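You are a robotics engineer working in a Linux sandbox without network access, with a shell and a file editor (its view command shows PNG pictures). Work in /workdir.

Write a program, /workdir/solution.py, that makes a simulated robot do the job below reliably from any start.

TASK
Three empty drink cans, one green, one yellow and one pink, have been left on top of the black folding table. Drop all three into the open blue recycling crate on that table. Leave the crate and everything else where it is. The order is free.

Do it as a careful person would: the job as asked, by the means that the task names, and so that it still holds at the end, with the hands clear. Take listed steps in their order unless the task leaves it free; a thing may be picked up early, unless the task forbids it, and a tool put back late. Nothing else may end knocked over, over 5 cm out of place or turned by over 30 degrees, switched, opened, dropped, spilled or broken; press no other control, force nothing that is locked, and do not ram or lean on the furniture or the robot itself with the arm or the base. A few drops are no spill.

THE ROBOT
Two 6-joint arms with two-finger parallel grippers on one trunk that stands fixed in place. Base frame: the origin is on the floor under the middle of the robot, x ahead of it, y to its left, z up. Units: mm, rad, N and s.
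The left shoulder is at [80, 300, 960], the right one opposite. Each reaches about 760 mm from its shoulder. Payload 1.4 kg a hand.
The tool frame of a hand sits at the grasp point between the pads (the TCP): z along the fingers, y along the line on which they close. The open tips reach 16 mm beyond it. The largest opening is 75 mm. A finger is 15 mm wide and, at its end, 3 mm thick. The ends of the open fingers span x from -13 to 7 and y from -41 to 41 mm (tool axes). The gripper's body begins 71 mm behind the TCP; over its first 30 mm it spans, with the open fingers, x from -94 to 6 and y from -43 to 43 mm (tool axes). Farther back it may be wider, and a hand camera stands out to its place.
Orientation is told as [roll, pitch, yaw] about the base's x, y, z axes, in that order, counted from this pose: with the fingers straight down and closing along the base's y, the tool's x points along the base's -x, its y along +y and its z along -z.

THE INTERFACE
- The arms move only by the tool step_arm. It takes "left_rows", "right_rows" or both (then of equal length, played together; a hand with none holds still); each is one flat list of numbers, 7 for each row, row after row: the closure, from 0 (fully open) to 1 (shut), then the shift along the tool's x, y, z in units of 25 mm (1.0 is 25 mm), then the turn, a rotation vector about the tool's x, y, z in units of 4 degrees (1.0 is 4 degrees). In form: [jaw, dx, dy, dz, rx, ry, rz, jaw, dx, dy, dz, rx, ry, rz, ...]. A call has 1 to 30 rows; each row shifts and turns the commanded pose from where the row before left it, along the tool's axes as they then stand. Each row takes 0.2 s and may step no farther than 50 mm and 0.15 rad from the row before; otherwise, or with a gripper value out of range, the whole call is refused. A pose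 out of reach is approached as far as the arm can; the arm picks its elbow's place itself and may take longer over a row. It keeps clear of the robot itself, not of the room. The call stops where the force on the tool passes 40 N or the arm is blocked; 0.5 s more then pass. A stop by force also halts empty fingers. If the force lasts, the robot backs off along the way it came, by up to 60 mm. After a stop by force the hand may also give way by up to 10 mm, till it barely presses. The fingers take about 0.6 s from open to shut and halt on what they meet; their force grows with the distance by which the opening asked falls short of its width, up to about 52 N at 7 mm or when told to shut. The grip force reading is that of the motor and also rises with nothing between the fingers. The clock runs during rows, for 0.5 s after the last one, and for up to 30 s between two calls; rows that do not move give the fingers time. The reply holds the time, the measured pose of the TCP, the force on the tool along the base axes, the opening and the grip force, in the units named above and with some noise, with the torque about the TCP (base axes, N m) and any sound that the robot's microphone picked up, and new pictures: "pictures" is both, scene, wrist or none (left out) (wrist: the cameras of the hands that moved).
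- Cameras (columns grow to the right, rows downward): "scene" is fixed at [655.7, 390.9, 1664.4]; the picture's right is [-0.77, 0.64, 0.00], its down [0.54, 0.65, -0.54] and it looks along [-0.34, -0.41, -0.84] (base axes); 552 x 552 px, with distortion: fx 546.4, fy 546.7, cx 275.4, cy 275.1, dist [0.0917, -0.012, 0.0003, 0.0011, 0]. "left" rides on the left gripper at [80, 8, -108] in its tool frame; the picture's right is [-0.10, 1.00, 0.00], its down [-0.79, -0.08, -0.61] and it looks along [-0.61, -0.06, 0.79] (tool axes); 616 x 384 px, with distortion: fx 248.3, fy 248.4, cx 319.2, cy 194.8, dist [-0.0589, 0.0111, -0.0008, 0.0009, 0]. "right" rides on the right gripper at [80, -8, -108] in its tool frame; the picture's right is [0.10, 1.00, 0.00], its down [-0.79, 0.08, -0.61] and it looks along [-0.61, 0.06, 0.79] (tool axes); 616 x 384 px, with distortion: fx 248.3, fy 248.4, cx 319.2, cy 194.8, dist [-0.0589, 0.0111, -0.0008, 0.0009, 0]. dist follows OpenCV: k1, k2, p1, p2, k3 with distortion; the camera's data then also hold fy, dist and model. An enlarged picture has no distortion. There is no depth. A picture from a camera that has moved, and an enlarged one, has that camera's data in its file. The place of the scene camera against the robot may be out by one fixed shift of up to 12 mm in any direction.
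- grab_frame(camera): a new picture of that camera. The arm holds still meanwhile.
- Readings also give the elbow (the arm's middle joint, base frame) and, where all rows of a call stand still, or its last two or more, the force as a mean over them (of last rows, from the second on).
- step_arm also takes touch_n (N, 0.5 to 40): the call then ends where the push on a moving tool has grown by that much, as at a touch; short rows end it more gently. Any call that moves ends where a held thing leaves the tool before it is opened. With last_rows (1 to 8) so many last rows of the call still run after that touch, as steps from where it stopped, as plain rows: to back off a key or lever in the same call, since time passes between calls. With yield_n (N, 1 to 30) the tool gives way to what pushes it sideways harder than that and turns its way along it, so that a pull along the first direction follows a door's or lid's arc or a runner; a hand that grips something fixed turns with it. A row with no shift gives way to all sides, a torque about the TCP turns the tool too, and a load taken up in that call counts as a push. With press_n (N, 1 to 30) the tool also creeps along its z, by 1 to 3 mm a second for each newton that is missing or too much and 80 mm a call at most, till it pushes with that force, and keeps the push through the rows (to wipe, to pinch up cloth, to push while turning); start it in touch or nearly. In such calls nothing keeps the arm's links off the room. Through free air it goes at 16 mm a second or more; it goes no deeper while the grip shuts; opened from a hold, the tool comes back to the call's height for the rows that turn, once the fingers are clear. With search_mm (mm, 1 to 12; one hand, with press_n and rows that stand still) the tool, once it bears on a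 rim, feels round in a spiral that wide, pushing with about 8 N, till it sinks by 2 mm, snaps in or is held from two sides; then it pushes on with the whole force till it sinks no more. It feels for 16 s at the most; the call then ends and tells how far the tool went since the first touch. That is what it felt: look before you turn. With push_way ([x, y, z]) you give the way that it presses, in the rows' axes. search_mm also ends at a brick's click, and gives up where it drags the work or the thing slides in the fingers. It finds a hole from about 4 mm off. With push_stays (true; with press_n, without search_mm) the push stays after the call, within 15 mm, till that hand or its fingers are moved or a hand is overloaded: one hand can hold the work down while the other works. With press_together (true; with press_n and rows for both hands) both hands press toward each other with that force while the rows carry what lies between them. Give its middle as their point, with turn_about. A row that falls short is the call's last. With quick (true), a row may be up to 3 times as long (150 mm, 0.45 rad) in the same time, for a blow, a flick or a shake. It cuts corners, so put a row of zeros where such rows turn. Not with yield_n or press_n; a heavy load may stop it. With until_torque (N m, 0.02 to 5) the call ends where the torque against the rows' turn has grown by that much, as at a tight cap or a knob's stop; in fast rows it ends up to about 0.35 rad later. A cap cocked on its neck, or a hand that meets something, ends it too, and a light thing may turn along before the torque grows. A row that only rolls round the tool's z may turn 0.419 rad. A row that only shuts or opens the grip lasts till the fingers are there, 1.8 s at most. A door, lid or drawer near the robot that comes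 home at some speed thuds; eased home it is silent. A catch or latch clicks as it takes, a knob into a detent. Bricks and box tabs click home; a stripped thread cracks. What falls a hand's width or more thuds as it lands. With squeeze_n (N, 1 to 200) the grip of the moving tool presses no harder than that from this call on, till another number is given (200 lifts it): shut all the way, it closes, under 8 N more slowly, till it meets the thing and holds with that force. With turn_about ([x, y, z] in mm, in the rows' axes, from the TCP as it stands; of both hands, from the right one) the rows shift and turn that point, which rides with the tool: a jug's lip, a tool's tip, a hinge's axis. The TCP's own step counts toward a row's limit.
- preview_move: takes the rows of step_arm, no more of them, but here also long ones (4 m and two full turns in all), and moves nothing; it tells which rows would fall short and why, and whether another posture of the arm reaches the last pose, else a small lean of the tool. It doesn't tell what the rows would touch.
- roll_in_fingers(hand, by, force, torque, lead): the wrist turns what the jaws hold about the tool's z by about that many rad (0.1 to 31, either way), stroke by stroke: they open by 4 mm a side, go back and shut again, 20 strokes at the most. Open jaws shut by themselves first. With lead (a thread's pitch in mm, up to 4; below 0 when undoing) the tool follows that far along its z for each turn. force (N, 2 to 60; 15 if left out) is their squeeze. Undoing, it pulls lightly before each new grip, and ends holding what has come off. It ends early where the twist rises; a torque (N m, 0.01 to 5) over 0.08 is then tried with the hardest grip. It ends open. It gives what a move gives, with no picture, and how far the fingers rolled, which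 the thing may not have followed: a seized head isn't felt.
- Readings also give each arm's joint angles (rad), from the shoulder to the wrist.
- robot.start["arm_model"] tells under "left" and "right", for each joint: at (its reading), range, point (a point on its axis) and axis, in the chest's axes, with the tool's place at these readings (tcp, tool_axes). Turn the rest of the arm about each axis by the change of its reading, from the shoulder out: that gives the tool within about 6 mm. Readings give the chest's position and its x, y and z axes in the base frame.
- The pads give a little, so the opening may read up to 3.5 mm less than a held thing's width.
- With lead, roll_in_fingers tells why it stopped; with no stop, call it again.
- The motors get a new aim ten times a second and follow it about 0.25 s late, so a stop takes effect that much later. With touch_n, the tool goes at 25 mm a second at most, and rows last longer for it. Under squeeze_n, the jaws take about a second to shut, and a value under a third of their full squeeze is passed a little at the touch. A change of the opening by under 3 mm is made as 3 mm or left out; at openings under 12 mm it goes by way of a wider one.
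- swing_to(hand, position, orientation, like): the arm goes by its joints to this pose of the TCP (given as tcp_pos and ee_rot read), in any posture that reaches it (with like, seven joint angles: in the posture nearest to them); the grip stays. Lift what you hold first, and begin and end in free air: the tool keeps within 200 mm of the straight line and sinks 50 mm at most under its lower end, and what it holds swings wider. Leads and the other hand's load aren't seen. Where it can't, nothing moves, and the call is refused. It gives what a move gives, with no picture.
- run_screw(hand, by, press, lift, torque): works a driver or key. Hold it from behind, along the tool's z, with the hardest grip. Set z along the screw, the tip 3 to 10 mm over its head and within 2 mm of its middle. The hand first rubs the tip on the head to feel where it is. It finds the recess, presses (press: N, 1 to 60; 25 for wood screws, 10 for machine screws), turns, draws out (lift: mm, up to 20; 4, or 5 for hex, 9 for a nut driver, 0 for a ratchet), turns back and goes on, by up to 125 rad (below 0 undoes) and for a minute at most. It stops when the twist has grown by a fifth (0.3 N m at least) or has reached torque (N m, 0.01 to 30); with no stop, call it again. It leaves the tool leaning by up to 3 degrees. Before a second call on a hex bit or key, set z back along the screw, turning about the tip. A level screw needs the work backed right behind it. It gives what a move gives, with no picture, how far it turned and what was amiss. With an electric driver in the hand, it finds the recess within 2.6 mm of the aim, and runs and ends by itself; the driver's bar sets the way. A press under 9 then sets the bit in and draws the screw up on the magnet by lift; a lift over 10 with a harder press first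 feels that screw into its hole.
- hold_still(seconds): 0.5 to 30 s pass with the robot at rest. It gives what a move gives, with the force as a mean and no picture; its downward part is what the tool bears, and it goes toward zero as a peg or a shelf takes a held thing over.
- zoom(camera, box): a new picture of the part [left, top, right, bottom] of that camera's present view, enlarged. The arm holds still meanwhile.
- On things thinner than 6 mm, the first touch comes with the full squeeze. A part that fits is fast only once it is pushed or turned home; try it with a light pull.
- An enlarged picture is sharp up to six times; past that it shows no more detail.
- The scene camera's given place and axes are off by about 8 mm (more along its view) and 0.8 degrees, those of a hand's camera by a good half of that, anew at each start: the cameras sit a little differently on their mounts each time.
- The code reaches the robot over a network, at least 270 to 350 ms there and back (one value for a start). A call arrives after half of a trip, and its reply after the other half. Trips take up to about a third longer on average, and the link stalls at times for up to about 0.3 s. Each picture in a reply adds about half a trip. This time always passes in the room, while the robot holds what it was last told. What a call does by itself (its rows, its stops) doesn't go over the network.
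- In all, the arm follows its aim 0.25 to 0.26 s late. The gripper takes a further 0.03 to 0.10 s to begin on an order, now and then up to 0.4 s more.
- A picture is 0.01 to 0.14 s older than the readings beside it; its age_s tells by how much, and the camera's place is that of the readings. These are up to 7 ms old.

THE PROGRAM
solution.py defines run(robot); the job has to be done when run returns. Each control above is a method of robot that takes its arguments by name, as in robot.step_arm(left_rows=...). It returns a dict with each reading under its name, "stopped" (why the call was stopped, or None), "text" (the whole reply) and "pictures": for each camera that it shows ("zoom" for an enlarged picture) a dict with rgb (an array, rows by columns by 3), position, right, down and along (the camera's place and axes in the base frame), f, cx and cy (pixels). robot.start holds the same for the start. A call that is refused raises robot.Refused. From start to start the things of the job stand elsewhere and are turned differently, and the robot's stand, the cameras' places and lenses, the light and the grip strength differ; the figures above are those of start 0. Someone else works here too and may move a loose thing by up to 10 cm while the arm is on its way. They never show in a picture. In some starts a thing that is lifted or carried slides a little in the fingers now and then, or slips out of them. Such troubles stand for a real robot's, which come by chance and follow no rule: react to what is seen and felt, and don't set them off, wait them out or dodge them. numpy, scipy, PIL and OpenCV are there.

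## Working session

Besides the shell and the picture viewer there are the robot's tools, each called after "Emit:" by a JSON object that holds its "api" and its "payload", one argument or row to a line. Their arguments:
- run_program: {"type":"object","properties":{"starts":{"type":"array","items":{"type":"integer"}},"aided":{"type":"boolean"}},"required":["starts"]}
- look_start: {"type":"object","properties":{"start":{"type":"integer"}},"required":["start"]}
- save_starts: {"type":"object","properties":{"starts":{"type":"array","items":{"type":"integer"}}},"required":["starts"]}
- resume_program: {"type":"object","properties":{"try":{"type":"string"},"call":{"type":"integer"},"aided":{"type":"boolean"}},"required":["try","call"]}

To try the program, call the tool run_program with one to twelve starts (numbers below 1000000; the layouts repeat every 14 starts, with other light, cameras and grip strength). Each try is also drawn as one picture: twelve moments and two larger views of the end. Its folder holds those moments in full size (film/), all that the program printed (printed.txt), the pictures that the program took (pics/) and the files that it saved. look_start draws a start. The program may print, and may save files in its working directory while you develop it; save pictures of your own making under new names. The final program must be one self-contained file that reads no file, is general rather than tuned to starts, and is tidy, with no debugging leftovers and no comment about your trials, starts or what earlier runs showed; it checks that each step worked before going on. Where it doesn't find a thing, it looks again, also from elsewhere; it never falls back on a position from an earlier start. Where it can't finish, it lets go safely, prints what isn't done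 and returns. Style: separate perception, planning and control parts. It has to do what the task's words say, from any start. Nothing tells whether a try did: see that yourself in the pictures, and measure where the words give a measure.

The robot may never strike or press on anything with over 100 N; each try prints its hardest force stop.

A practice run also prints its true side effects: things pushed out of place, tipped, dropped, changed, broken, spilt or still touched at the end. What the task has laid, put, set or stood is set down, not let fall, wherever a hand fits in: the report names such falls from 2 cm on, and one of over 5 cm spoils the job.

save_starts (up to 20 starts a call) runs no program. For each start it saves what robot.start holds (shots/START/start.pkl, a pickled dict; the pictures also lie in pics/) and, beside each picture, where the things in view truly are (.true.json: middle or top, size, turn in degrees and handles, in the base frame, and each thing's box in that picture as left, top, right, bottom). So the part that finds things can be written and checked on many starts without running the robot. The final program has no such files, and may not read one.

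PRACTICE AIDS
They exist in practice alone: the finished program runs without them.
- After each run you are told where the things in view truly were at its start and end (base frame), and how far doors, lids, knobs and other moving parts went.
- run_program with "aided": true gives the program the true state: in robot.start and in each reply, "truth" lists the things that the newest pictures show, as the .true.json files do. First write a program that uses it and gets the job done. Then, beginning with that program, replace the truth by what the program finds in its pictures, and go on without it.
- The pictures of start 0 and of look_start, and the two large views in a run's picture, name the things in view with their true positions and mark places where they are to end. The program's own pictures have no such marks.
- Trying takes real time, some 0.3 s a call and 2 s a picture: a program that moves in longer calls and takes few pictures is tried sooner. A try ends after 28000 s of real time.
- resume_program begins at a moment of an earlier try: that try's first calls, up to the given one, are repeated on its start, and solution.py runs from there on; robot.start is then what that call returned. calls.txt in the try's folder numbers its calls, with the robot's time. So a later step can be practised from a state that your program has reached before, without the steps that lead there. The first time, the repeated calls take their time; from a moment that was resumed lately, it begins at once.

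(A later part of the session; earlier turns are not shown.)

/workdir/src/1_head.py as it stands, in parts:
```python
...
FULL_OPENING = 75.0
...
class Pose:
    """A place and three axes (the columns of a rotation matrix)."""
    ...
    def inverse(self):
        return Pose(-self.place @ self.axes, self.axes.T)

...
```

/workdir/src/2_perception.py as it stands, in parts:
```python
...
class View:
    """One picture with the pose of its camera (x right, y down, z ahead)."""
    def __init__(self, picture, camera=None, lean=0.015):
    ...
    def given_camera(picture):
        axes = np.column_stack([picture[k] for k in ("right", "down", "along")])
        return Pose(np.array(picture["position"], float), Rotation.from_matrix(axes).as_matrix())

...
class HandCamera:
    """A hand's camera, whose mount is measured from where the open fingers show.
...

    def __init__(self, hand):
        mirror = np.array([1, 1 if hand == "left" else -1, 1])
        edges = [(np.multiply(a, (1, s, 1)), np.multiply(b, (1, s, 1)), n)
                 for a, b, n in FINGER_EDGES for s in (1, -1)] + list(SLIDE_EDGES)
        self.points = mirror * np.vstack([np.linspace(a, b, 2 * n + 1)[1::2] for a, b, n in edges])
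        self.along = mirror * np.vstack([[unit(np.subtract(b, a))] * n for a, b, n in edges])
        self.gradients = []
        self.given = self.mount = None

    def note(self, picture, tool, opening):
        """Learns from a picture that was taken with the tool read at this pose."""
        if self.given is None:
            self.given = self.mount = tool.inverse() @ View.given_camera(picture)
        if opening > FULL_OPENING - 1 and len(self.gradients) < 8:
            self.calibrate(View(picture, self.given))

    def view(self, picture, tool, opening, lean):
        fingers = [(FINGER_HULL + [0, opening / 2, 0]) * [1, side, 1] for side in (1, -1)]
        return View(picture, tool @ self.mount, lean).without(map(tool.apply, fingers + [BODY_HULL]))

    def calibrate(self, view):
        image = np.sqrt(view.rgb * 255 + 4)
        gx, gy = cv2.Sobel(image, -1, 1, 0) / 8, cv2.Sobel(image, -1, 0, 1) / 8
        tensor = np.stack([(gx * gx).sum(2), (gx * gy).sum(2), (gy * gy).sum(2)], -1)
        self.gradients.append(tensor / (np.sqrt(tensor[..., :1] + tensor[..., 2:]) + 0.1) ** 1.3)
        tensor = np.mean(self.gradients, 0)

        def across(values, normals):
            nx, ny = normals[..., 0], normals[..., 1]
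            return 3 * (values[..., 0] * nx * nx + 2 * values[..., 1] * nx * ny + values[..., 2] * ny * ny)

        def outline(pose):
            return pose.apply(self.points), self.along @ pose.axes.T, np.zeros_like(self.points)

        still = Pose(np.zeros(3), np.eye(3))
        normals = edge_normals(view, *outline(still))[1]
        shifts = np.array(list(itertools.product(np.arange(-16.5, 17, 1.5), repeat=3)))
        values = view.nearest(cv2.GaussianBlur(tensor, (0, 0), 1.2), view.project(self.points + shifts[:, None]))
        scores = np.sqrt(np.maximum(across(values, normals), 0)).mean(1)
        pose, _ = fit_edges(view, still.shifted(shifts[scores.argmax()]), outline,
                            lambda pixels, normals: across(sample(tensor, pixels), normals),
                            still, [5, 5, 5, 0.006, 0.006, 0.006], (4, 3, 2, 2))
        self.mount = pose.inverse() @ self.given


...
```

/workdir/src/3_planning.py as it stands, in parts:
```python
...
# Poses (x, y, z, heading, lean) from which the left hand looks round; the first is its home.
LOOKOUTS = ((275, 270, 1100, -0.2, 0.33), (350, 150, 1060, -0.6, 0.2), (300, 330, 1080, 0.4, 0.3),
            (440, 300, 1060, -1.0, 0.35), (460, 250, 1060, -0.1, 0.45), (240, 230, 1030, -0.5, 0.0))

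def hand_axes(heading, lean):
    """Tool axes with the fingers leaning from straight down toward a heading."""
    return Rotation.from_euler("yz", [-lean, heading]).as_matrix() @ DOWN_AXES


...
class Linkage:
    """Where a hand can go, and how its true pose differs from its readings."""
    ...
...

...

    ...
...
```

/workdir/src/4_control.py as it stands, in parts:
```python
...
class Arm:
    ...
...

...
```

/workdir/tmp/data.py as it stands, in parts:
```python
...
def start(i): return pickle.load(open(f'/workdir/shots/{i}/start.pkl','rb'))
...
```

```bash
        self.shoulder = np.array([60.0, 300.0 * self.side, 960.0])
        self.shift, self.skew = np.zeros(3), np.eye(3)

    def true(self, read):
        return Pose(read.place + self.shift, read.axes @ self.skew)

    def read(self, true):
        return Pose(true.place - self.shift, true.axes @ self.skew.T)

    def bearing(self, place):
        return np.arctan2(place[1] - self.shoulder[1], place[0] - self.shoulder[0])

    def lookout(self, index):
        x, y, z, heading, lean = LOOKOUTS[index]
        return Pose(np.array([x, y * self.side, z], float), hand_axes(heading * self.side, lean))

    def reaches(self, pose):
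        """Whether the elbow, the wrist and the roll stay within their ranges at a pose."""
        upper, fore, fore_bend, wrist_link = 264.0, 252.2, 0.24, 74.0
        pose = self.read(pose)
        wrist = pose.apply(np.array([-44.0, 0.0, -166.3])) - self.shoulder
        out = unit(wrist * [1, 1, 0])
        side = np.cross(UP, out)
        front = unit(np.cross(pose.z, side))
        link = np.cross(side, front)
        joint = wrist - wrist_link * link - 20 * out
        span = np.linalg.norm(joint)
        if not 140 < span < 500 or front @ pose.axes[:, 0] > -np.cos(1.95):
            return False
        elbow = np.arccos((span ** 2 - upper ** 2 - fore ** 2) / (2 * upper * fore))
        shoulder = np.arctan2(joint @ out, joint[2]) - np.arctan2(fore * np.sin(elbow), upper + fore * np.cos(elbow))
        return abs(np.pi - np.arctan2(link @ out, -link[2]) - shoulder - elbow - fore_bend) < 1.46

    def raised(self, hand, foot, height):
        """The hand lifted until `foot` is at a height, leaning out about it where it needs more reach."""
        side = unit(np.cross(UP, foot - self.shoulder))
        poses = (hand.turned(turn(-side * lean), foot).shifted(UP * (height - foot[2]))
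                 for lean in np.radians(np.arange(0, 26, 5)))
        return next(filter(self.reaches, poses), None)


def column_gap(sideways, above):
    """Distance to a solid from the distances beyond its side and beyond its end."""
    return np.hypot(np.maximum(sideways, 0), np.maximum(above, 0)) + np.minimum(np.maximum(sideways, above), 0)


@dataclass
class Scene:
    """The crate and the cans that have been found, by colour."""
    crate: Pose
    cans: dict

    def in_crate(self, can):
        x, y, z = self.crate.local(can.place)
        return max(abs(x), abs(y)) < CRATE_HALF - CAN_RADIUS / 2 and z < CRATE_HEIGHT / 2

    def move_crate(self, crate):
        motion = turned_like(crate, self.crate) @ self.crate.inverse()
        self.cans = {name: motion @ can if self.in_crate(can) else can for name, can in self.cans.items()}
        self.crate = motion @ self.crate

    def gap(self, points, handled):
        """Distance of points from the crate's walls, the robot's beam and all cans but the handled one."""
        local = self.crate.local(points)
        corner = abs(local[..., :2]) - (CRATE_HALF - CRATE_CORNER)
        wall = abs(column_gap(corner[..., 0], corner[..., 1]) - CRATE_CORNER + CRATE_WALL / 2) - CRATE_WALL / 2
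        gaps = [column_gap(wall, local[..., 2] - CRATE_HEIGHT / 2),
                column_gap(points[..., 0] - TRUNK_X, points[..., 2] - TRUNK_Z)]
        for name, can in self.cans.items():
            if name != handled:
                local = can.local(points)
                gaps.append(column_gap(np.hypot(local[..., 0], local[..., 1]) - CAN_RADIUS,
                                       abs(local[..., 2]) - CAN_HALF))
        return np.min(gaps, 0)

    def hand_gap(self, balls, handled):
        """The room that is left round a hand whose balls are at these points."""
        gaps = np.minimum(self.gap(balls, handled), 2 * (balls[..., 2] - FLOOR_Z))
        return (gaps - HAND_BALLS[:, 3]).min(-1)


@dataclass
class Plan:
    """A pose of the hand at a can, the same raised to carrying height, and how good that is."""
    hand: Pose
    raised: Pose
    score: float


def plan_grasp(scene, name, linkage):
    """The best reachable grasp across a can, or None."""
    can = scene.cans[name]
    standing = stands(can)
    leans, ideal = (np.arange(15, 51, 3), 27) if standing else (np.arange(0, 36, 5), 5)
    swerves = np.arange(-60, 61, 10) if standing else np.arange(-180, 180, 20)
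    plans = []
    for swerve, lean, side in itertools.product(swerves, leans, (1, -1)):
        z = hand_axes(linkage.bearing(can.place) + np.radians(swerve), np.radians(lean))[:, 2]
        y = side * unit(np.cross(z, UP if standing else can.z))
        hand = Pose(can.place + (GRIP_HEIGHT * UP if standing else -GRIP_SHORT * z),
                    np.column_stack([np.cross(y, z), y, z]))
        path = [backed(hand, standoff) for standoff in STANDOFFS]
        raised = all(map(linkage.reaches, (path[-1], path[0]))) and linkage.raised(hand, lowest(can), CARRY_Z)
        if raised:
            gap = scene.hand_gap(np.array([pose.apply(HAND_BALLS[:, :3]) for pose in path]), name).min()
            twist = np.degrees(np.linalg.norm(rotvec(hand.axes @ hand_axes(linkage.bearing(can.place), 0).T)))
            score = min(gap, AMPLE_GAP) - 0.25 * abs(lean - ideal) - 0.06 * twist
            if gap > 0:
                plans.append(Plan(hand, raised, score))
    return max(plans, key=lambda plan: plan.score, default=None)


def plan_release(scene, name, linkage, hand, held):
    """The best reachable pose in which to let go of a held can just over the crate's floor, or None.

    Places toward the corners are preferred, as they leave room for the other cans.
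    """
    slots = np.array(list(itertools.product(np.arange(-60, 61, 10), repeat=2)))
    places = scene.crate.apply(np.pad(slots, ((0, 0), (0, 1))))
    liking = 0.25 * abs(slots).min(1) - 0.04 * np.linalg.norm((places - hand.place)[:, :2], axis=1)
    options = []
    for swerve, lean, drop in itertools.product(np.arange(-45, 46, 15), np.arange(0, 51, 5), (6, 18, 32)):
        axes = hand_axes(linkage.bearing(scene.crate.place) + np.radians(swerve), np.radians(lean))
        can = Pose(np.zeros(3), axes) @ held
        tilt = np.degrees(np.arccos(min(abs(can.z[2]), 1)))
        if 30 < tilt < 55:
            continue
        tcps = places * [1, 1, 0] + UP * (FLOOR_Z + drop) - lowest(can)
        gaps = np.minimum(scene.hand_gap(tcps[:, None] + HAND_BALLS[:, :3] @ axes.T, name),
                          scene.gap(tcps[:, None] + can.apply(CAN_POINTS), name).min(1))
        scores = np.minimum(gaps, AMPLE_GAP) + liking - 0.35 * drop - 0.5 * min(tilt, 90 - tilt) - 0.05 * abs(swerve)
        options += [(score, tcp, axes) for score, tcp, gap in zip(scores, tcps, gaps) if gap > 4]
    for score, tcp, axes in sorted(options, key=lambda option: -option[0]):
        release = Pose(tcp, axes)
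        raised = linkage.reaches(release) and linkage.raised(release, lowest(release @ held), CARRY_Z)
        if raised:
            return Plan(release, raised, score)
    return None
EOF
cat > src/4_control.py <<'EOF'


# --------------------------------------------------------------------- control

FREE_STEP, CARRY_STEP, FINE_STEP = 40.0, 25.0, 10.0     # mm for each row
TURN_STEP = 0.12
SHIFT_UNIT, TURN_UNIT = 25.0, np.radians(4)
MAX_ROWS = 30
STILL = [np.zeros(6)]
SQUEEZE = 10.0                  # N: firm on an empty can without denting it
TOUCH = 8.0
ROUGH_LEAN, FINE_LEAN = 0.07, 0.03      # a hand's doubt about its axes, before and after a landmark


class Setback(Exception):
    """A step did not work out; the job looks round and goes on from what it finds."""


def rows_between(start, goal, step):
    """Rows of step_arm, without their closure, for a straight move."""
    way = start.local(goal.place)
    spin = rotvec(start.axes.T @ goal.axes)
    count = int(max(1, np.ceil(np.linalg.norm(way) / step), np.ceil(np.linalg.norm(spin) / TURN_STEP)))
    return [np.r_[way @ turn(spin * k / count) / SHIFT_UNIT, spin / TURN_UNIT] / count for k in range(count)]


class Arm:
    """One arm with its gripper and its camera. Poses are true ones, as far as they are known."""

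    def __init__(self, robot, hand):
        self.robot, self.hand = robot, hand
        self.linkage = Linkage(hand)
        self.camera = HandCamera(hand)
        self.closure = 0.0
        self.lean = ROUGH_LEAN
        self.note(robot.start)

    def note(self, reply):
        axes = Rotation.from_euler("xyz", reply[f"{self.hand}_ee_rot"]).as_matrix() @ DOWN_AXES
        self.read = Pose(np.array(reply[f"{self.hand}_tcp_pos"], float), axes)
        self.opening = reply[f"{self.hand}_opening"]
        if self.hand in (reply.get("pictures") or {}):
            self.picture = reply["pictures"][self.hand]
            self.camera.note(self.picture, self.read, self.opening)

    @property
    def pose(self):
        return self.linkage.true(self.read)

    @property
    def holding(self):
        return self.closure > 0 and abs(self.opening - 2 * CAN_RADIUS + 4) < 9

    def view(self):
        """The last picture, placed by what is now known of the hand's pose."""
        return self.camera.view(self.picture, self.pose, self.opening, self.lean)

    def look(self):
        self.note(self.robot.grab_frame(camera=self.hand))
        return self.view()

    def align(self, seen, true):
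        """Corrects the hand's pose so that a landmark, seen at one pose, comes to lie at its true one."""
        pose = true @ seen.inverse() @ self.pose
        self.linkage.shift, self.linkage.skew = pose.place - self.read.place, self.read.axes.T @ pose.axes
        self.lean = FINE_LEAN

    def play(self, rows, **options):
        """Runs rows and tells why they were stopped, if they were."""
        for first in range(0, len(rows), MAX_ROWS):
            flat = [float(value) for row in rows[first:first + MAX_ROWS] for value in (self.closure, *row)]
            try:
                reply = self.robot.step_arm(**{f"{self.hand}_rows": flat}, **options)
            except self.robot.Refused as refusal:
                raise Setback(f"the {self.hand} arm refused a move: {refusal}") from refusal
            self.note(reply)
            if reply["stopped"]:
                return reply["stopped"]
        return None

    def move(self, goal, step=FREE_STEP, within=None):
        """Moves in a straight line, then makes up for the joints' lag until it is `within` so many mm."""
        for _ in range(3):
            stopped = self.play(rows_between(self.read, self.linkage.read(goal), step) + STILL)
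            if stopped:
                raise Setback(f"the {self.hand} arm was stopped: {stopped}")
            miss = np.linalg.norm(self.pose.place - goal.place)
            if within is None or miss < within:
                return
        if miss > within + 10:
            raise Setback(f"the {self.hand} hand stays {miss:.0f} mm short of its aim")

    def lower(self, goal):
        """Moves slowly toward a pose and ends early at a touch."""
        self.play(rows_between(self.read, self.linkage.read(goal), FINE_STEP / 2), touch_n=TOUCH)

    def grip(self):
        self.closure = 1.0
        self.play(STILL * 2, squeeze_n=SQUEEZE)

    def release(self):
        self.closure = 0.0
        self.play(STILL * 2)

    def withdraw(self):
        """Takes the empty hand up out of everything's way, and then home."""
        if self.pose.place[2] < CARRY_Z + 40:
            above = self.linkage.raised(self.pose, self.pose.place, CARRY_Z + 50)
            self.move(above or backed(self.pose, STANDOFFS[0]), CARRY_STEP)
        self.closure = 0.0
        home = self.linkage.lookout(0)
        if np.linalg.norm(self.pose.place - home.place) > 40:
            self.move(home)
EOF
cat > src/5_job.py <<'EOF'


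# ------------------------------------------------------------------------- job

MAX_ROUNDS = 14
MAX_LOOKS = 16
SEEN, SEEN_LYING, SEEN_IN_CRATE = 0.4, 0.55, 0.3      # least quality of a sighting


class Job:
    """Surveys the table, brings one can to the crate, and again, until all are seen in the crate."""

    def __init__(self, robot):
        self.robot = robot
        self.arms = [Arm(robot, hand) for hand in HANDS]
        self.scene = None
        self.failures = dict.fromkeys(COLOURS, 0)

    def run(self):
        left = list(COLOURS)
        for round_ in range(MAX_ROUNDS + 1):
            try:
                self.survey()
                left = [name for name in COLOURS
                        if name not in self.scene.cans or not self.scene.in_crate(self.scene.cans[name])]
                if not left or round_ == MAX_ROUNDS:
                    break
                self.bring(*self.choose(left))
            except Setback as setback:
                print(f"Setback: {setback}.")
        print(f"Not done: not seen in the crate: {', '.join(left)}." if left else "All three cans are in the crate.")

    def scene_view(self):
        return View(self.robot.grab_frame(camera="scene")["pictures"]["scene"])

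    def survey(self):
        """Finds the crate and the cans anew, and looks from elsewhere for what is missing."""
        for arm in self.arms:
            arm.withdraw()
        overview = self.scene_view()
        crates = [find_crate(view) for view in [overview] + [arm.look() for arm in self.arms]]
        crate = crates[0] if crates[0].quality > SEEN else best(crates)
        if crate.quality < SEEN:
            raise Setback("the crate is not to be seen")
        self.scene = Scene(on_table(crate), {})
        for arm in self.arms:
            self.align_with_crate(arm, find_crate(arm.view(), self.scene.crate.place, 90))
        self.note_cans([arm.view() for arm in self.arms] + [overview])
        for index, arm in itertools.product(range(1, len(LOOKOUTS)), self.arms):
            if len(self.scene.cans) < len(COLOURS):
                arm.move(arm.linkage.lookout(index))
                self.note_cans([arm.look()])
                arm.withdraw()

    def align_with_crate(self, arm, sighting):
        if sighting.quality > SEEN:
            arm.align(turned_like(sighting.pose, self.scene.crate), self.scene.crate)

    def note_cans(self, views):
        """Adds the cans that some views show to the scene, looking into the crate first."""
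        crate = self.scene.crate
        for name in COLOURS:
            if name in self.scene.cans:
                continue
            inside = best(sighting for view in views
                          for sighting in can_sightings(view.without(near_walls(view.camera.place, crate)),
                                                        name, crate.place, CRATE_HALF)
                          if sighting.quality > SEEN_IN_CRATE and self.scene.in_crate(sighting.pose))
            found = inside or best(sighting for view in views for sighting in can_sightings(view, name)
                                   if sighting.quality > (SEEN if stands(sighting.pose) else SEEN_LYING))
            if found:
                self.scene.cans[name] = found.pose

    def choose(self, names):
        """The can and the arm with the most promising grasp."""
        options = []
        for name, arm in itertools.product(names, self.arms):
            plan = name in self.scene.cans and plan_grasp(self.scene, name, arm.linkage)
            if plan:
                distance = np.linalg.norm(plan.hand.place - arm.linkage.shoulder)
                options.append((plan.score - 0.03 * distance - 8 * self.failures[name], name, arm))
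        if not options:
            raise Setback(f"no grasp for {', '.join(names)}")
        _, name, arm = max(options, key=lambda option: option[0])
        return arm, name

    def bring(self, arm, name):
        self.failures[name] += 1
        plan = self.close_in(arm, name)
        held = arm.pose.inverse() @ self.scene.cans[name]
        arm.grip()
        try:
            if not arm.holding:
                arm.release()
                raise Setback(f"the fingers missed the {name} can")
            arm.move(plan.raised, CARRY_STEP, within=8)
            self.set_down(arm, self.aim_at_crate(arm, name, held).hand)
        finally:
            if arm.holding:
                arm.move(plan.raised, CARRY_STEP)
                self.set_down(arm, plan.hand)

    def watch_can(self, arm, name, last):
        """Looks for a can near its last pose. A standing can also tells the hand which way is up."""
        sighting = track_can(arm.look(), name, last)
        if sighting.quality < SEEN:
            return None
        can = sighting.pose
        if stands(can):
            upright = Pose(np.r_[can.place[:2], REST_Z + CAN_HALF], swing(can.z, UP) @ can.axes)
            halfway = swing(can.z, unit(can.z + 2 * UP)) @ can.axes
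            arm.align(can, Pose(upright.place, halfway))
            return upright
        return can

    def close_in(self, arm, name):
        """Brings the open fingers round a can stage by stage, looking at each. Returns the plan followed."""
        plan, stage, misses = None, 0, 0
        for _ in range(MAX_LOOKS):
            last = self.scene.cans[name]
            if plan is None:
                plan, planned, stage, looks = plan_grasp(self.scene, name, arm.linkage), last, 0, 0
                if plan is None:
                    raise Setback(f"no grasp for the {name} can")
            grasp = follow(plan.hand, planned, last)
            inside = stage > 1
            arm.move(backed(grasp, STANDOFFS[stage]), FINE_STEP if inside else FREE_STEP, within=4 if stage else None)
            can = self.watch_can(arm, name, last)
            if can is None:
                misses += 1
                if misses > 2:
                    raise Setback(f"the {name} can is not where it was")
                stage = max(stage - 1, 0)
                continue
            self.scene.cans[name] = can
            looks += 1
            if np.linalg.norm(can.place - planned.place) > 25 or abs(can.z @ planned.z) < 0.95:
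                if inside:
                    arm.move(backed(grasp, STANDOFFS[1]), FINE_STEP)
                plan = None
                continue
            miss = abs(backed(follow(plan.hand, planned, can), STANDOFFS[stage]).local(arm.pose.place))
            if inside and miss[1] > 7:
                stage, looks = 1, 0
            elif stage == 0 or (miss[1] < 2.5 and max(miss) < 7 and (inside or looks > 1)):
                if stage == len(STANDOFFS) - 1:
                    return Plan(arm.pose, plan.raised.shifted(can.place - planned.place), plan.score)
                stage, looks = stage + 1, 0
        raise Setback(f"the hand did not settle on the {name} can")

    def aim_at_crate(self, arm, name, held):
        """Carries the can over a free place in the crate until sight confirms the aim."""
        for look in range(6):
            plan = plan_release(self.scene, name, arm.linkage, arm.pose, held)
            if plan is None:
                raise Setback("no free place in the crate within reach")
            if look and steady and np.linalg.norm(plan.raised.place - arm.pose.place) < 45:
                arm.move(plan.raised, CARRY_STEP)
                return plan
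            arm.move(plan.raised, CARRY_STEP)
            view = arm.look()
            if not arm.holding:
                raise Setback(f"the {name} can slipped out")
            can = held_can(view, name, arm.pose @ held)
            if can.quality > SEEN:
                held = arm.pose.inverse() @ can.pose
            before = self.scene.crate
            crate = find_crate(self.scene_view(), before.place, 140)
            if crate.quality > SEEN:
                self.scene.move_crate(on_table(crate))
            steady = np.linalg.norm(self.scene.crate.place - before.place) < 8
            if steady:
                view = view.without([(arm.pose @ held).apply(CAN_POINTS * 1.1)])
                self.align_with_crate(arm, refine_crate(view, self.scene.crate, [15, 15, 4, 0.012, 0.012, 0.03]))
        raise Setback("the crate does not keep still")

    @staticmethod
    def set_down(arm, hand):
        arm.move(hand.shifted(UP * 25), CARRY_STEP, within=5)
        arm.lower(hand)
        arm.release()


def follow(hand, can_then, can_now):
    """A hand's pose at a can, carried along to where the can is now."""
    axis = can_now.z * np.sign(can_now.z @ can_then.z)
    return hand.turned(swing(can_then.z, axis), can_then.place).shifted(can_now.place - can_then.place)


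def run(robot):
    Job(robot).run()
EOF
cat > tmp/debug.py <<'EOF'


# ---- development only
import pickle, time
np.set_printoptions(precision=1, suppress=True, linewidth=200)
LOG = []
STATE = {"t": 0, "n": 0}
class Spy:
    def __init__(s, robot):
        s.r = robot; s.start = robot.start; s.Refused = robot.Refused
        LOG.append(("start", {}, dict(robot.start)))
    def __getattr__(s, name):
        f = getattr(s.r, name)
        def call(**kw):
            r = f(**kw)
            STATE["t"] = r.get("t", STATE["t"]); STATE["n"] += 1
            if r.get("truth"): STATE["truth"] = r["truth"]
            LOG.append((name, kw, dict(r)))
            bad = [l for l in r["text"].split("\n") if "reach" in l or "itself" in l or "sound" in l or "heard" in l]
            if bad or r.get("stopped"): say("  !!", r.get("stopped"), bad)
            return r
        return call
def say(*a): print(f"[{STATE['n']} {STATE['t']:.1f}]", *a)
def deg(m): return np.degrees(rotvec(m))
def wrap(owner, name, after):
    f = owner[name] if isinstance(owner, dict) else getattr(owner, name)
    def g(*a, **k):
        out = f(*a, **k); after(out, *a); return out
    if isinstance(owner, dict): owner[name] = g
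    else: setattr(owner, name, g)
G = globals()
def keep(kind, s, *extra):
    LOG.append(("fit", dict(kind=kind, n=STATE["n"], q=s.quality, pose=(s.pose.place, s.pose.axes), cam=(s.view.camera.place, s.view.camera.axes), lean=s.view.lean, extra=extra), {}))
wrap(G, "track_can", lambda s, v, n, l: (keep("track", s, n, (l.place, l.axes)), say("  track", n, f"q {s.quality:.2f}", s.pose.place, "d", s.pose.place - l.place, "axis", s.pose.z * 57.3)))
wrap(G, "held_can", lambda s, v, n, l: (keep("held", s, n, (l.place, l.axes)), say("  held", n, f"q {s.quality:.2f}", "d", s.pose.place - l.place, "axis", s.pose.z * 57.3, l.z * 57.3)))
wrap(G, "plan_release", lambda p, sc, n, l, h, held: p and say("  release", n, sc.crate.local(lowest(p.hand @ held)), "at", (p.hand @ held).place, f"lean {np.degrees(np.arccos(-p.hand.z[2])):.0f} score {p.score:.1f}"))
wrap(Job, "align_with_crate", lambda o, j, a, s: (keep("crate", s, a.hand), say("  crate", a.hand, f"q {s.quality:.2f}", s.pose.place - j.scene.crate.place, "shift", a.linkage.shift, "skew", deg(a.linkage.skew))))
wrap(Job, "note_cans", lambda o, j, v: say("scene: crate", j.scene.crate.place, {n: (c.place.round().tolist(), round(float(c.z[2]), 2), bool(j.scene.in_crate(c))) for n, c in j.scene.cans.items()}))
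wrap(Job, "choose", lambda o, j, n: say("CHOOSE", o[0].hand, o[1]))
wrap(Job, "close_in", lambda p, j, a, n: say("  in place", a.pose.local(j.scene.cans[n].place), f"lean {np.degrees(np.arccos(-p.hand.z[2])):.0f} score {p.score:.1f}", "shift", a.linkage.shift, "skew", deg(a.linkage.skew)))
wrap(Arm, "grip", lambda o, a: say("  grip", a.opening, LOG[-1][2].get(a.hand + "_gripper_force")))
wrap(Arm, "lower", lambda o, a, g: say("  lowered", a.pose.place - g.place, a.opening))
def run(robot):
    try:
        Job(Spy(robot)).run()
    finally:
        pickle.dump(LOG, open("log.pkl", "wb"))
EOF
cat > build.sh <<'EOF'
#!/bin/sh
cd /workdir && cat src/[1-5]_*.py $1 > solution.py && python -c "import solution"
EOF
chmod +x build.sh && ./build.sh tmp/debug.py && cat > tmp/plan_t.py <<'EOF'
import sys; sys.path.insert(0,'/workdir')
import glob,time
exec(''.join(open(f).read() for f in sorted(glob.glob('/workdir/src/[1-5]_*.py'))))
from data import truth
np.set_printoptions(precision=0,suppress=True,linewidth=200)
L={h:Linkage(h) for h in HANDS}
for h in HANDS: print([bool(L[h].reaches(L[h].lookout(i))) for i in range(len(LOOKOUTS))])
for i in range(14):
    T=truth(i)
    sc=Scene(Pose(np.r_[T['crate'][:2],790],turn(UP*T['crate'][2])),{k:Pose(T[k],np.eye(3)) for k in COLOURS})
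    left=list(COLOURS);t=time.time()
    while left:
        o=[(p.score-0.03*np.linalg.norm(p.hand.place-L[h].shoulder),k,h,p) for k in left for h in HANDS if (p:=plan_grasp(sc,k,L[h]))]
        _,k,h,p=max(o,key=lambda o:o[0]);left.remove(k)
        held=p.hand.inverse()@sc.cans[k]
        g=sc.hand_gap(p.hand.apply(HAND_BALLS[:,:3]),k)
        r=plan_release(sc,k,L[h],p.raised,held)
        c=r.hand@held
        lean=lambda p:round(np.degrees(np.arccos(-p.z[2])))
        print(i,k,h,'grasp gap %.0f'%g,lean(p.hand),lean(p.raised),'| slot',sc.crate.local(lowest(c)),lean(r.hand),lean(r.raised),'gap %.0f %.0f'%(sc.hand_gap(r.hand.apply(HAND_BALLS[:,:3]),k),sc.gap(c.apply(CAN_POINTS),k).min()))
        sc.cans[k]=Pose(np.r_[c.place[:2],805],np.eye(3))
    print('   time %.1f'%(time.time()-t))
EOF
cd tmp && python plan_t.py
```

```text
[False, False, True, False, True, False]
[False, False, True, False, True, False]
0 green right grasp gap 28 27 27 | slot [ 60. -60. -40.] 25 25 gap 22 26
0 pink left grasp gap 75 27 27 | slot [-60. -60. -40.] 25 25 gap 21 26
0 yellow right grasp gap 141 27 27 | slot [ 60.  60. -40.] 35 44 gap 16 20
   time 2.5
1 pink left grasp gap 25 27 27 | slot [ 60. -60. -40.] 25 25 gap 21 26
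1 green right grasp gap 34 27 27 | slot [ 60.  60. -40.] 25 25 gap 21 26
1 yellow right grasp gap 83 27 27 | slot [-50.  60. -40.] 25 30 gap 23 25
   time 2.4
2 green right grasp gap 73 27 27 | slot [ 60.  60. -40.] 25 25 gap 21 26
2 pink left grasp gap 31 27 27 | slot [ 60. -60. -40.] 25 25 gap 22 26
2 yellow right grasp gap 88 27 27 | slot [-60.  60. -40.] 25 35 gap 20 26
   time 2.5
3 green right grasp gap 104 27 27 | slot [-60.  60. -40.] 25 25 gap 22 25
3 pink left grasp gap 34 27 27 | slot [ 60.  60. -40.] 25 25 gap 21 25
3 yellow right grasp gap 81 27 27 | slot [-60. -50. -40.] 25 35 gap 24 26
   time 2.2
4 pink left grasp gap 53 27 27 | slot [ 60. -60. -40.] 25 25 gap 22 26
4 green right grasp gap 43 27 27 | slot [ 60.  60. -40.] 25 30 gap 20 25
4 yellow right grasp gap 141 27 27 | slot [-60.  60. -40.] 40 49 gap 19 19
   time 2.3
5 pink left grasp gap 44 27 27 | slot [-60. -60. -40.] 25 30 gap 22 26
5 green right grasp gap 85 27 27 | slot [ 60. -60. -40.] 25 25 gap 21 26
5 yellow right grasp gap 82 27 37 | slot [ 60.  50. -40.] 35 44 gap 17 25
   time 2.4
6 pink left grasp gap 54 27 27 | slot [ 60. -60. -40.] 25 25 gap 20 25
6 green right grasp gap 60 27 27 | slot [ 60.  60. -40.] 25 25 gap 21 26
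6 yellow right grasp gap 79 27 32 | slot [-50.  60. -40.] 25 30 gap 23 26
   time 2.2
7 pink left grasp gap 50 27 27 | slot [-60.  60. -40.] 25 25 gap 21 26
7 green right grasp gap 95 27 27 | slot [-60. -60. -40.] 25 25 gap 21 26
7 yellow right grasp gap 79 27 32 | slot [ 60. -60. -40.] 30 40 gap 19 25
   time 2.3
8 pink left grasp gap 63 27 27 | slot [ 60.  60. -40.] 25 30 gap 22 26
8 green right grasp gap 52 27 27 | slot [-60.  60. -40.] 25 29 gap 22 25
8 yellow right grasp gap 69 27 27 | slot [-60. -40. -28.] 35 44 gap 22 27
   time 2.3
9 green right grasp gap 58 27 27 | slot [ 60.  60. -40.] 25 25 gap 22 26
9 pink left grasp gap 41 27 27 | slot [ 60. -60. -40.] 25 25 gap 22 26
9 yellow right grasp gap 85 27 27 | slot [-50.  60. -40.] 25 25 gap 24 26
   time 2.2
10 green right grasp gap 74 27 27 | slot [ 60.  60. -40.] 25 30 gap 23 26
10 pink left grasp gap 29 27 27 | slot [ 60. -60. -40.] 25 25 gap 22 26
10 yellow right grasp gap 83 27 32 | slot [-60.  60. -40.] 40 49 gap 17 18
   time 2.2
11 green right grasp gap 62 27 27 | slot [-60.  60. -40.] 25 25 gap 22 27
11 pink left grasp gap 79 27 27 | slot [ 60.  60. -40.] 25 25 gap 21 26
11 yellow right grasp gap 78 27 27 | slot [-60. -60. -40.] 25 30 gap 19 26
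   time 2.5
12 green right grasp gap 45 27 27 | slot [ 60.  60. -40.] 25 25 gap 22 25
12 pink left grasp gap 24 27 27 | slot [ 60. -60. -40.] 25 25 gap 22 25
12 yellow right grasp gap 76 27 27 | slot [-50.  60. -40.] 25 25 gap 23 26
   time 2.5
13 green right grasp gap 60 27 27 | slot [ 60.  60. -40.] 25 25 gap 22 26
13 pink left grasp gap 53 27 27 | slot [ 60. -60. -40.] 25 25 gap 22 26
13 yellow right grasp gap 108 27 27 | slot [-50.  60. -28.] 35 44 gap 22 27
   time 2.7
```

```bash
cd /workdir/tmp && cat > look_t.py <<'EOF'
import glob,time
exec(''.join(open(f).read() for f in sorted(glob.glob('/workdir/src/[1-5]_*.py'))))
L=Linkage('left')
for x,y,h in ((275,270,-.2),(290,270,-.2),(310,270,-.2),(350,150,-.6),(300,330,.4),(440,300,-1.0),(460,250,-.1),(240,230,-.5)):
    print(x,y,h,[(z,[l for l in range(0,60,2) if L.reaches(Pose(np.array([x,y,z],float),hand_axes(h,np.radians(l))))][:1]) for z in (1000,1020,1040,1060,1080,1100,1120)])
EOF
python look_t.py
```

```text
275 270 -0.2 [(1000, [0]), (1020, [2]), (1040, [8]), (1060, [14]), (1080, [18]), (1100, [24]), (1120, [28])]
290 270 -0.2 [(1000, [0]), (1020, [2]), (1040, [8]), (1060, [12]), (1080, [18]), (1100, [22]), (1120, [28])]
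310 270 -0.2 [(1000, [0]), (1020, [2]), (1040, [8]), (1060, [12]), (1080, [18]), (1100, [22]), (1120, [26])]
350 150 -0.6 [(1000, [2]), (1020, [6]), (1040, [10]), (1060, [14]), (1080, [18]), (1100, [22]), (1120, [26])]
300 330 0.4 [(1000, [0]), (1020, [2]), (1040, [8]), (1060, [12]), (1080, [18]), (1100, [22]), (1120, [28])]
440 300 -1.0 [(1000, [8]), (1020, [14]), (1040, [22]), (1060, [28]), (1080, [36]), (1100, [44]), (1120, [50])]
460 250 -0.1 [(1000, [8]), (1020, [12]), (1040, [16]), (1060, [20]), (1080, [22]), (1100, [26]), (1120, [30])]
240 230 -0.5 [(1000, [0]), (1020, [2]), (1040, [10]), (1060, [14]), (1080, [20]), (1100, [26]), (1120, [30])]
```

```bash
cd /workdir && python - <<'EOF'
p='src/3_planning.py'
s=open(p).read()
a=s.index('LOOKOUTS = ');b=s.index('def hand_axes')
s=s[:a]+'''LOOKOUTS = ((265, 270, 1055, -0.2, 0.25), (350, 150, 1040, -0.6, 0.2), (300, 330, 1050, 0.4, 0.25),
            (440, 300, 1020, -1.0, 0.28), (460, 250, 1040, -0.1, 0.3), (230, 230, 1010, -0.5, 0.03))


'''+s[b:]
s=s.replace("return Pose(np.array([x, y * self.side, z], float), hand_axes(heading * self.side, lean))","return self.true(Pose(np.array([x, y * self.side, z], float), hand_axes(heading * self.side, lean)))")
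open(p,'w').write(s)
p='src/4_control.py'
s=open(p).read()
s=s.replace("""        if np.linalg.norm(self.pose.place - home.place) > 40:
""","""        if np.linalg.norm(self.pose.place - home.place) > 20 or self.pose.z @ home.z < 0.995:
""")
open(p,'w').write(s)
EOF
./build.sh tmp/debug.py && cd tmp && python plan_t.py | head -2
```

```text
[True, True, True, True, True, True]
[True, True, True, True, True, True]
```

Emit:
{"api": "run_program", "payload": {
  "starts": [0,1],
  "aided": true
}}

```text
start 0: the program crashed; ended at 5 s after 4 calls; force stops 0; side effects: none; picture: runs/007_start0/film.png
truly, at the start (base frame, mm): empty can middle [454.0, -212.0, 805.0], turned -13.0 degrees; recycling crate top [511.0, 35.0, 744.0], turned -71.0 degrees; empty can middle [500.0, -311.0, 805.0], turned 115.0 degrees; empty can middle [472.0, 281.0, 801.0], turned -153.0 degrees; tray middle [499.0, -320.0, 750.0], turned -90.0 degrees; bunch of bananas middle [570.0, 480.0, 773.0], turned -90.0 degrees; recycling crate middle [511.0, 35.0, 790.0], turned -71.0 degrees
truly, at the end (base frame, mm): empty can middle [454.0, -212.0, 805.0], turned -13.0 degrees; recycling crate top [511.0, 35.0, 744.0], turned -71.0 degrees; empty can middle [500.0, -311.0, 805.0], turned 115.0 degrees; empty can middle [472.0, 281.0, 801.0], turned -153.0 degrees; tray middle [499.0, -320.0, 750.0], turned -90.0 degrees; recycling crate middle [511.0, 35.0, 790.0], turned -71.0 degrees
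Traceback (most recent call last):
  File "solution.py", line 1049, in run
    Job(Spy(robot)).run()
    ~~~~~~~~~~~~~~~~~~~^^
  File "solution.py", line 836, in run
    self.survey()
    ~~~~~~~~~~~^^
  File "solution.py", line 854, in survey
    crates = [find_crate(view) for view in [overview] + [arm.look() for arm in self.arms]]
                                                         ~~~~~~~~^^
  File "solution.py", line 759, in look
    self.note(self.robot.grab_frame(camera=self.hand))
    ~~~~~~~~~^^^^^^^^^^^^^^^^^^^^^^^^^^^^^^^^^^^^^^^^^
  File "solution.py", line 739, in note
    axes = Rotation.from_euler("xyz", reply[f"{self.hand}_ee_rot"]).as_matrix() @ DOWN_AXES
                                      ~~~~~^^^^^^^^^^^^^^^^^^^^^^^
KeyError: 'left_ee_rot'

start 1: the program crashed; ended at 5 s after 4 calls; force stops 0; side effects: none; picture: runs/007_start1/film.png
truly, at the start (base frame, mm): empty can middle [382.0, -311.0, 805.0], turned 4.0 degrees; recycling crate top [483.0, 44.0, 744.0], turned 169.0 degrees; empty can middle [409.0, -199.0, 805.0], turned -79.0 degrees; empty can middle [362.0, 249.0, 801.0], turned -120.0 degrees; tray middle [385.0, -320.0, 750.0], turned -90.0 degrees; recycling crate middle [483.0, 44.0, 790.0], turned 169.0 degrees; jar middle [625.0, -300.0, 800.0], turned -90.0 degrees
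truly, at the end (base frame, mm): empty can middle [382.0, -311.0, 805.0], turned 4.0 degrees; recycling crate top [483.0, 44.0, 744.0], turned 169.0 degrees; empty can middle [409.0, -199.0, 805.0], turned -79.0 degrees; empty can middle [362.0, 249.0, 801.0], turned -120.0 degrees; tray middle [385.0, -320.0, 750.0], turned -90.0 degrees; bunch of bananas middle [470.0, 480.0, 773.0], turned -90.0 degrees; recycling crate middle [483.0, 44.0, 790.0], turned 169.0 degrees; jar middle [625.0, -300.0, 800.0], turned -90.0 degrees
Traceback (most recent call last):
  File "solution.py", line 1049, in run
    Job(Spy(robot)).run()
    ~~~~~~~~~~~~~~~~~~~^^
  File "solution.py", line 836, in run
    self.survey()
    ~~~~~~~~~~~^^
  File "solution.py", line 854, in survey
    crates = [find_crate(view) for view in [overview] + [arm.look() for arm in self.arms]]
                                                         ~~~~~~~~^^
  File "solution.py", line 759, in look
    self.note(self.robot.grab_frame(camera=self.hand))
    ~~~~~~~~~^^^^^^^^^^^^^^^^^^^^^^^^^^^^^^^^^^^^^^^^^
  File "solution.py", line 739, in note
    axes = Rotation.from_euler("xyz", reply[f"{self.hand}_ee_rot"]).as_matrix() @ DOWN_AXES
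                                      ~~~~~^^^^^^^^^^^^^^^^^^^^^^^
KeyError: 'left_ee_rot'
```

```bash
cd /workdir && python - <<'EOF'
import pickle
L=pickle.load(open('runs/007_start0/log.pkl','rb'))
for n,kw,r in L[1:]:
    print(n,{k:v for k,v in kw.items() if 'rows' not in k},list(r.keys()));print(r['text'][:900]);print()
p='src/2_perception.py'
s=open(p).read()
s=s.replace('''    def __init__(self, hand):
        mirror''','''    def __init__(self, hand, picture, tool):
        mirror''')
a=s.index("        self.given = self.mount = None");b=s.index("    def view(self, picture, tool, opening, lean):")
s=s[:a]+'''        self.given = self.mount = tool.inverse() @ View.given_camera(picture)

    def tool_reading(self, picture):
        """The tool's pose as it was read when a picture was taken."""
        return View.given_camera(picture) @ self.given.inverse()

'''+s[b:]
s=s.replace('''    def calibrate(self, view):
        image''','''    def calibrate(self, picture):
        """Takes one more picture of the open fingers into account."""
        view = View(picture, self.given)
        image''')
open(p,'w').write(s)
p='src/4_control.py'
s=open(p).read()
s=s.replace('''        self.camera = HandCamera(hand)
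        self.closure = 0.0
        self.lean = ROUGH_LEAN
        self.note(robot.start)
''','''        self.closure = 0.0
        self.lean = ROUGH_LEAN
        self.note(robot.start)
        self.camera = HandCamera(hand, robot.start["pictures"][hand], self.read)
        self.note_picture(robot.start)
''')
a=s.index('        if self.hand in (reply.get("pictures")');b=s.index("    @property\n    def pose")
s=s[:a]+'''
    def note_picture(self, reply):
        self.picture = reply["pictures"][self.hand]
        self.read = self.camera.tool_reading(self.picture)
        if self.opening > FULL_OPENING - 1 and len(self.camera.gradients) < 8:
            self.camera.calibrate(self.picture)

'''+s[b:]
s=s.replace("self.note(self.robot.grab_frame(camera=self.hand))","self.note_picture(self.robot.grab_frame(camera=self.hand))")
open(p,'w').write(s)
EOF
./build.sh tmp/debug.py
```

```text
step_arm {} ['stopped', 'text', 't', 'left_tcp_pos', 'left_ee_rot', 'left_wrist_force', 'left_torque', 'left_opening', 'left_gripper_force', 'left_joint angles', 'left_elbow', 'right_tcp_pos', 'right_ee_rot', 'right_wrist_force', 'right_torque', 'right_opening', 'right_gripper_force', 'right_joint angles', 'right_elbow', "left joints allow a turn about the tool's z of", 'chest position', 'chest axes', 'truth', 'pictures']
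t: 1.8
left_tcp_pos: [264.1, 271.0, 1054.4]
left_ee_rot: [0.002, -0.248, -0.19]
left_wrist_force: [1.2, 1.6, 1.5]
left_torque: [-0.01, 0.03, 0.01]
left_opening: 74.9
left_gripper_force: 0.1
left_joint angles: [0.143, -0.262, 0.0, 1.737, 1.419, 1.562, -0.045]
left_elbow: [11.9, 307.0, 1215.0]
right_tcp_pos: [244.7, -484.7, 1029.8]
right_ee_rot: [-0.012, 0.0, -0.002]
right_wrist_force: [0.7, -0.1, 0.9]
right_torque: [-0.04, 0.01, 0.01]
right_opening: 74.9
right_gripper_force: 0.1
right_joint angles: [-0.674, 0.093, 0.0, 1.531, 1.511, 1.581, -0.672]
right_elbow: [95.0, -328.0, 1222.9]
left joints allow a turn about the tool's z of: [2.094, -2.269]
chest position: [-0.0, -0.2, 959.9]
chest axes: [[1.0, 0.0, 0.0], [0.0, 1.0, 0.0], [0.0, 0.0, 1.0]]

step_arm {} ['stopped', 'text', 't', 'left_tcp_pos', 'left_ee_rot', 'left_wrist_force', 'left_torque', 'left_opening', 'left_gripper_force', 'left_joint angles', 'left_elbow', 'right_tcp_pos', 'right_ee_rot', 'right_wrist_force', 'right_torque', 'right_opening', 'right_gripper_force', 'right_joint angles', 'right_elbow', "right joints allow a turn about the tool's z of", 'chest position', 'chest axes', 'truth', 'pictures']
t: 4.0
left_tcp_pos: [264.1, 271.0, 1054.3]
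left_ee_rot: [0.002, -0.248, -0.19]
left_wrist_force: [1.4, 0.7, 1.2]
left_torque: [0.0, 0.01, 0.03]
left_opening: 74.9
left_gripper_force: 0.2
left_joint angles: [0.143, -0.262, 0.0, 1.737, 1.419, 1.562, -0.045]
left_elbow: [11.9, 307.0, 1215.0]
right_tcp_pos: [264.3, -270.2, 1053.7]
right_ee_rot: [0.004, -0.239, 0.199]
right_wrist_force: [1.7, 1.1, 0.7]
right_torque: [-0.01, 0.06, -0.03]
right_opening: 74.9
right_gripper_force: 0.0
right_joint angles: [0.143, -0.253, 0.0, 1.735, 1.422, 1.553, -0.054]
right_elbow: [14.0, -306.9, 1216.1]
right joints allow a turn about the tool's z of: [2.269, -2.094]
chest position: [-0.0, -0.2, 959.9]
chest axes: [[1.0, 0.0, 0.0], [0.0, 1.0, 0.0], [0.0, 0.0, 1.0]]

grab_frame {'camera': 'scene'} ['stopped', 'text', 'taken', 'truth', 'pictures']
taken

grab_frame {'camera': 'left'} ['stopped', 'text', 'taken', 'truth', 'pictures']
taken
```

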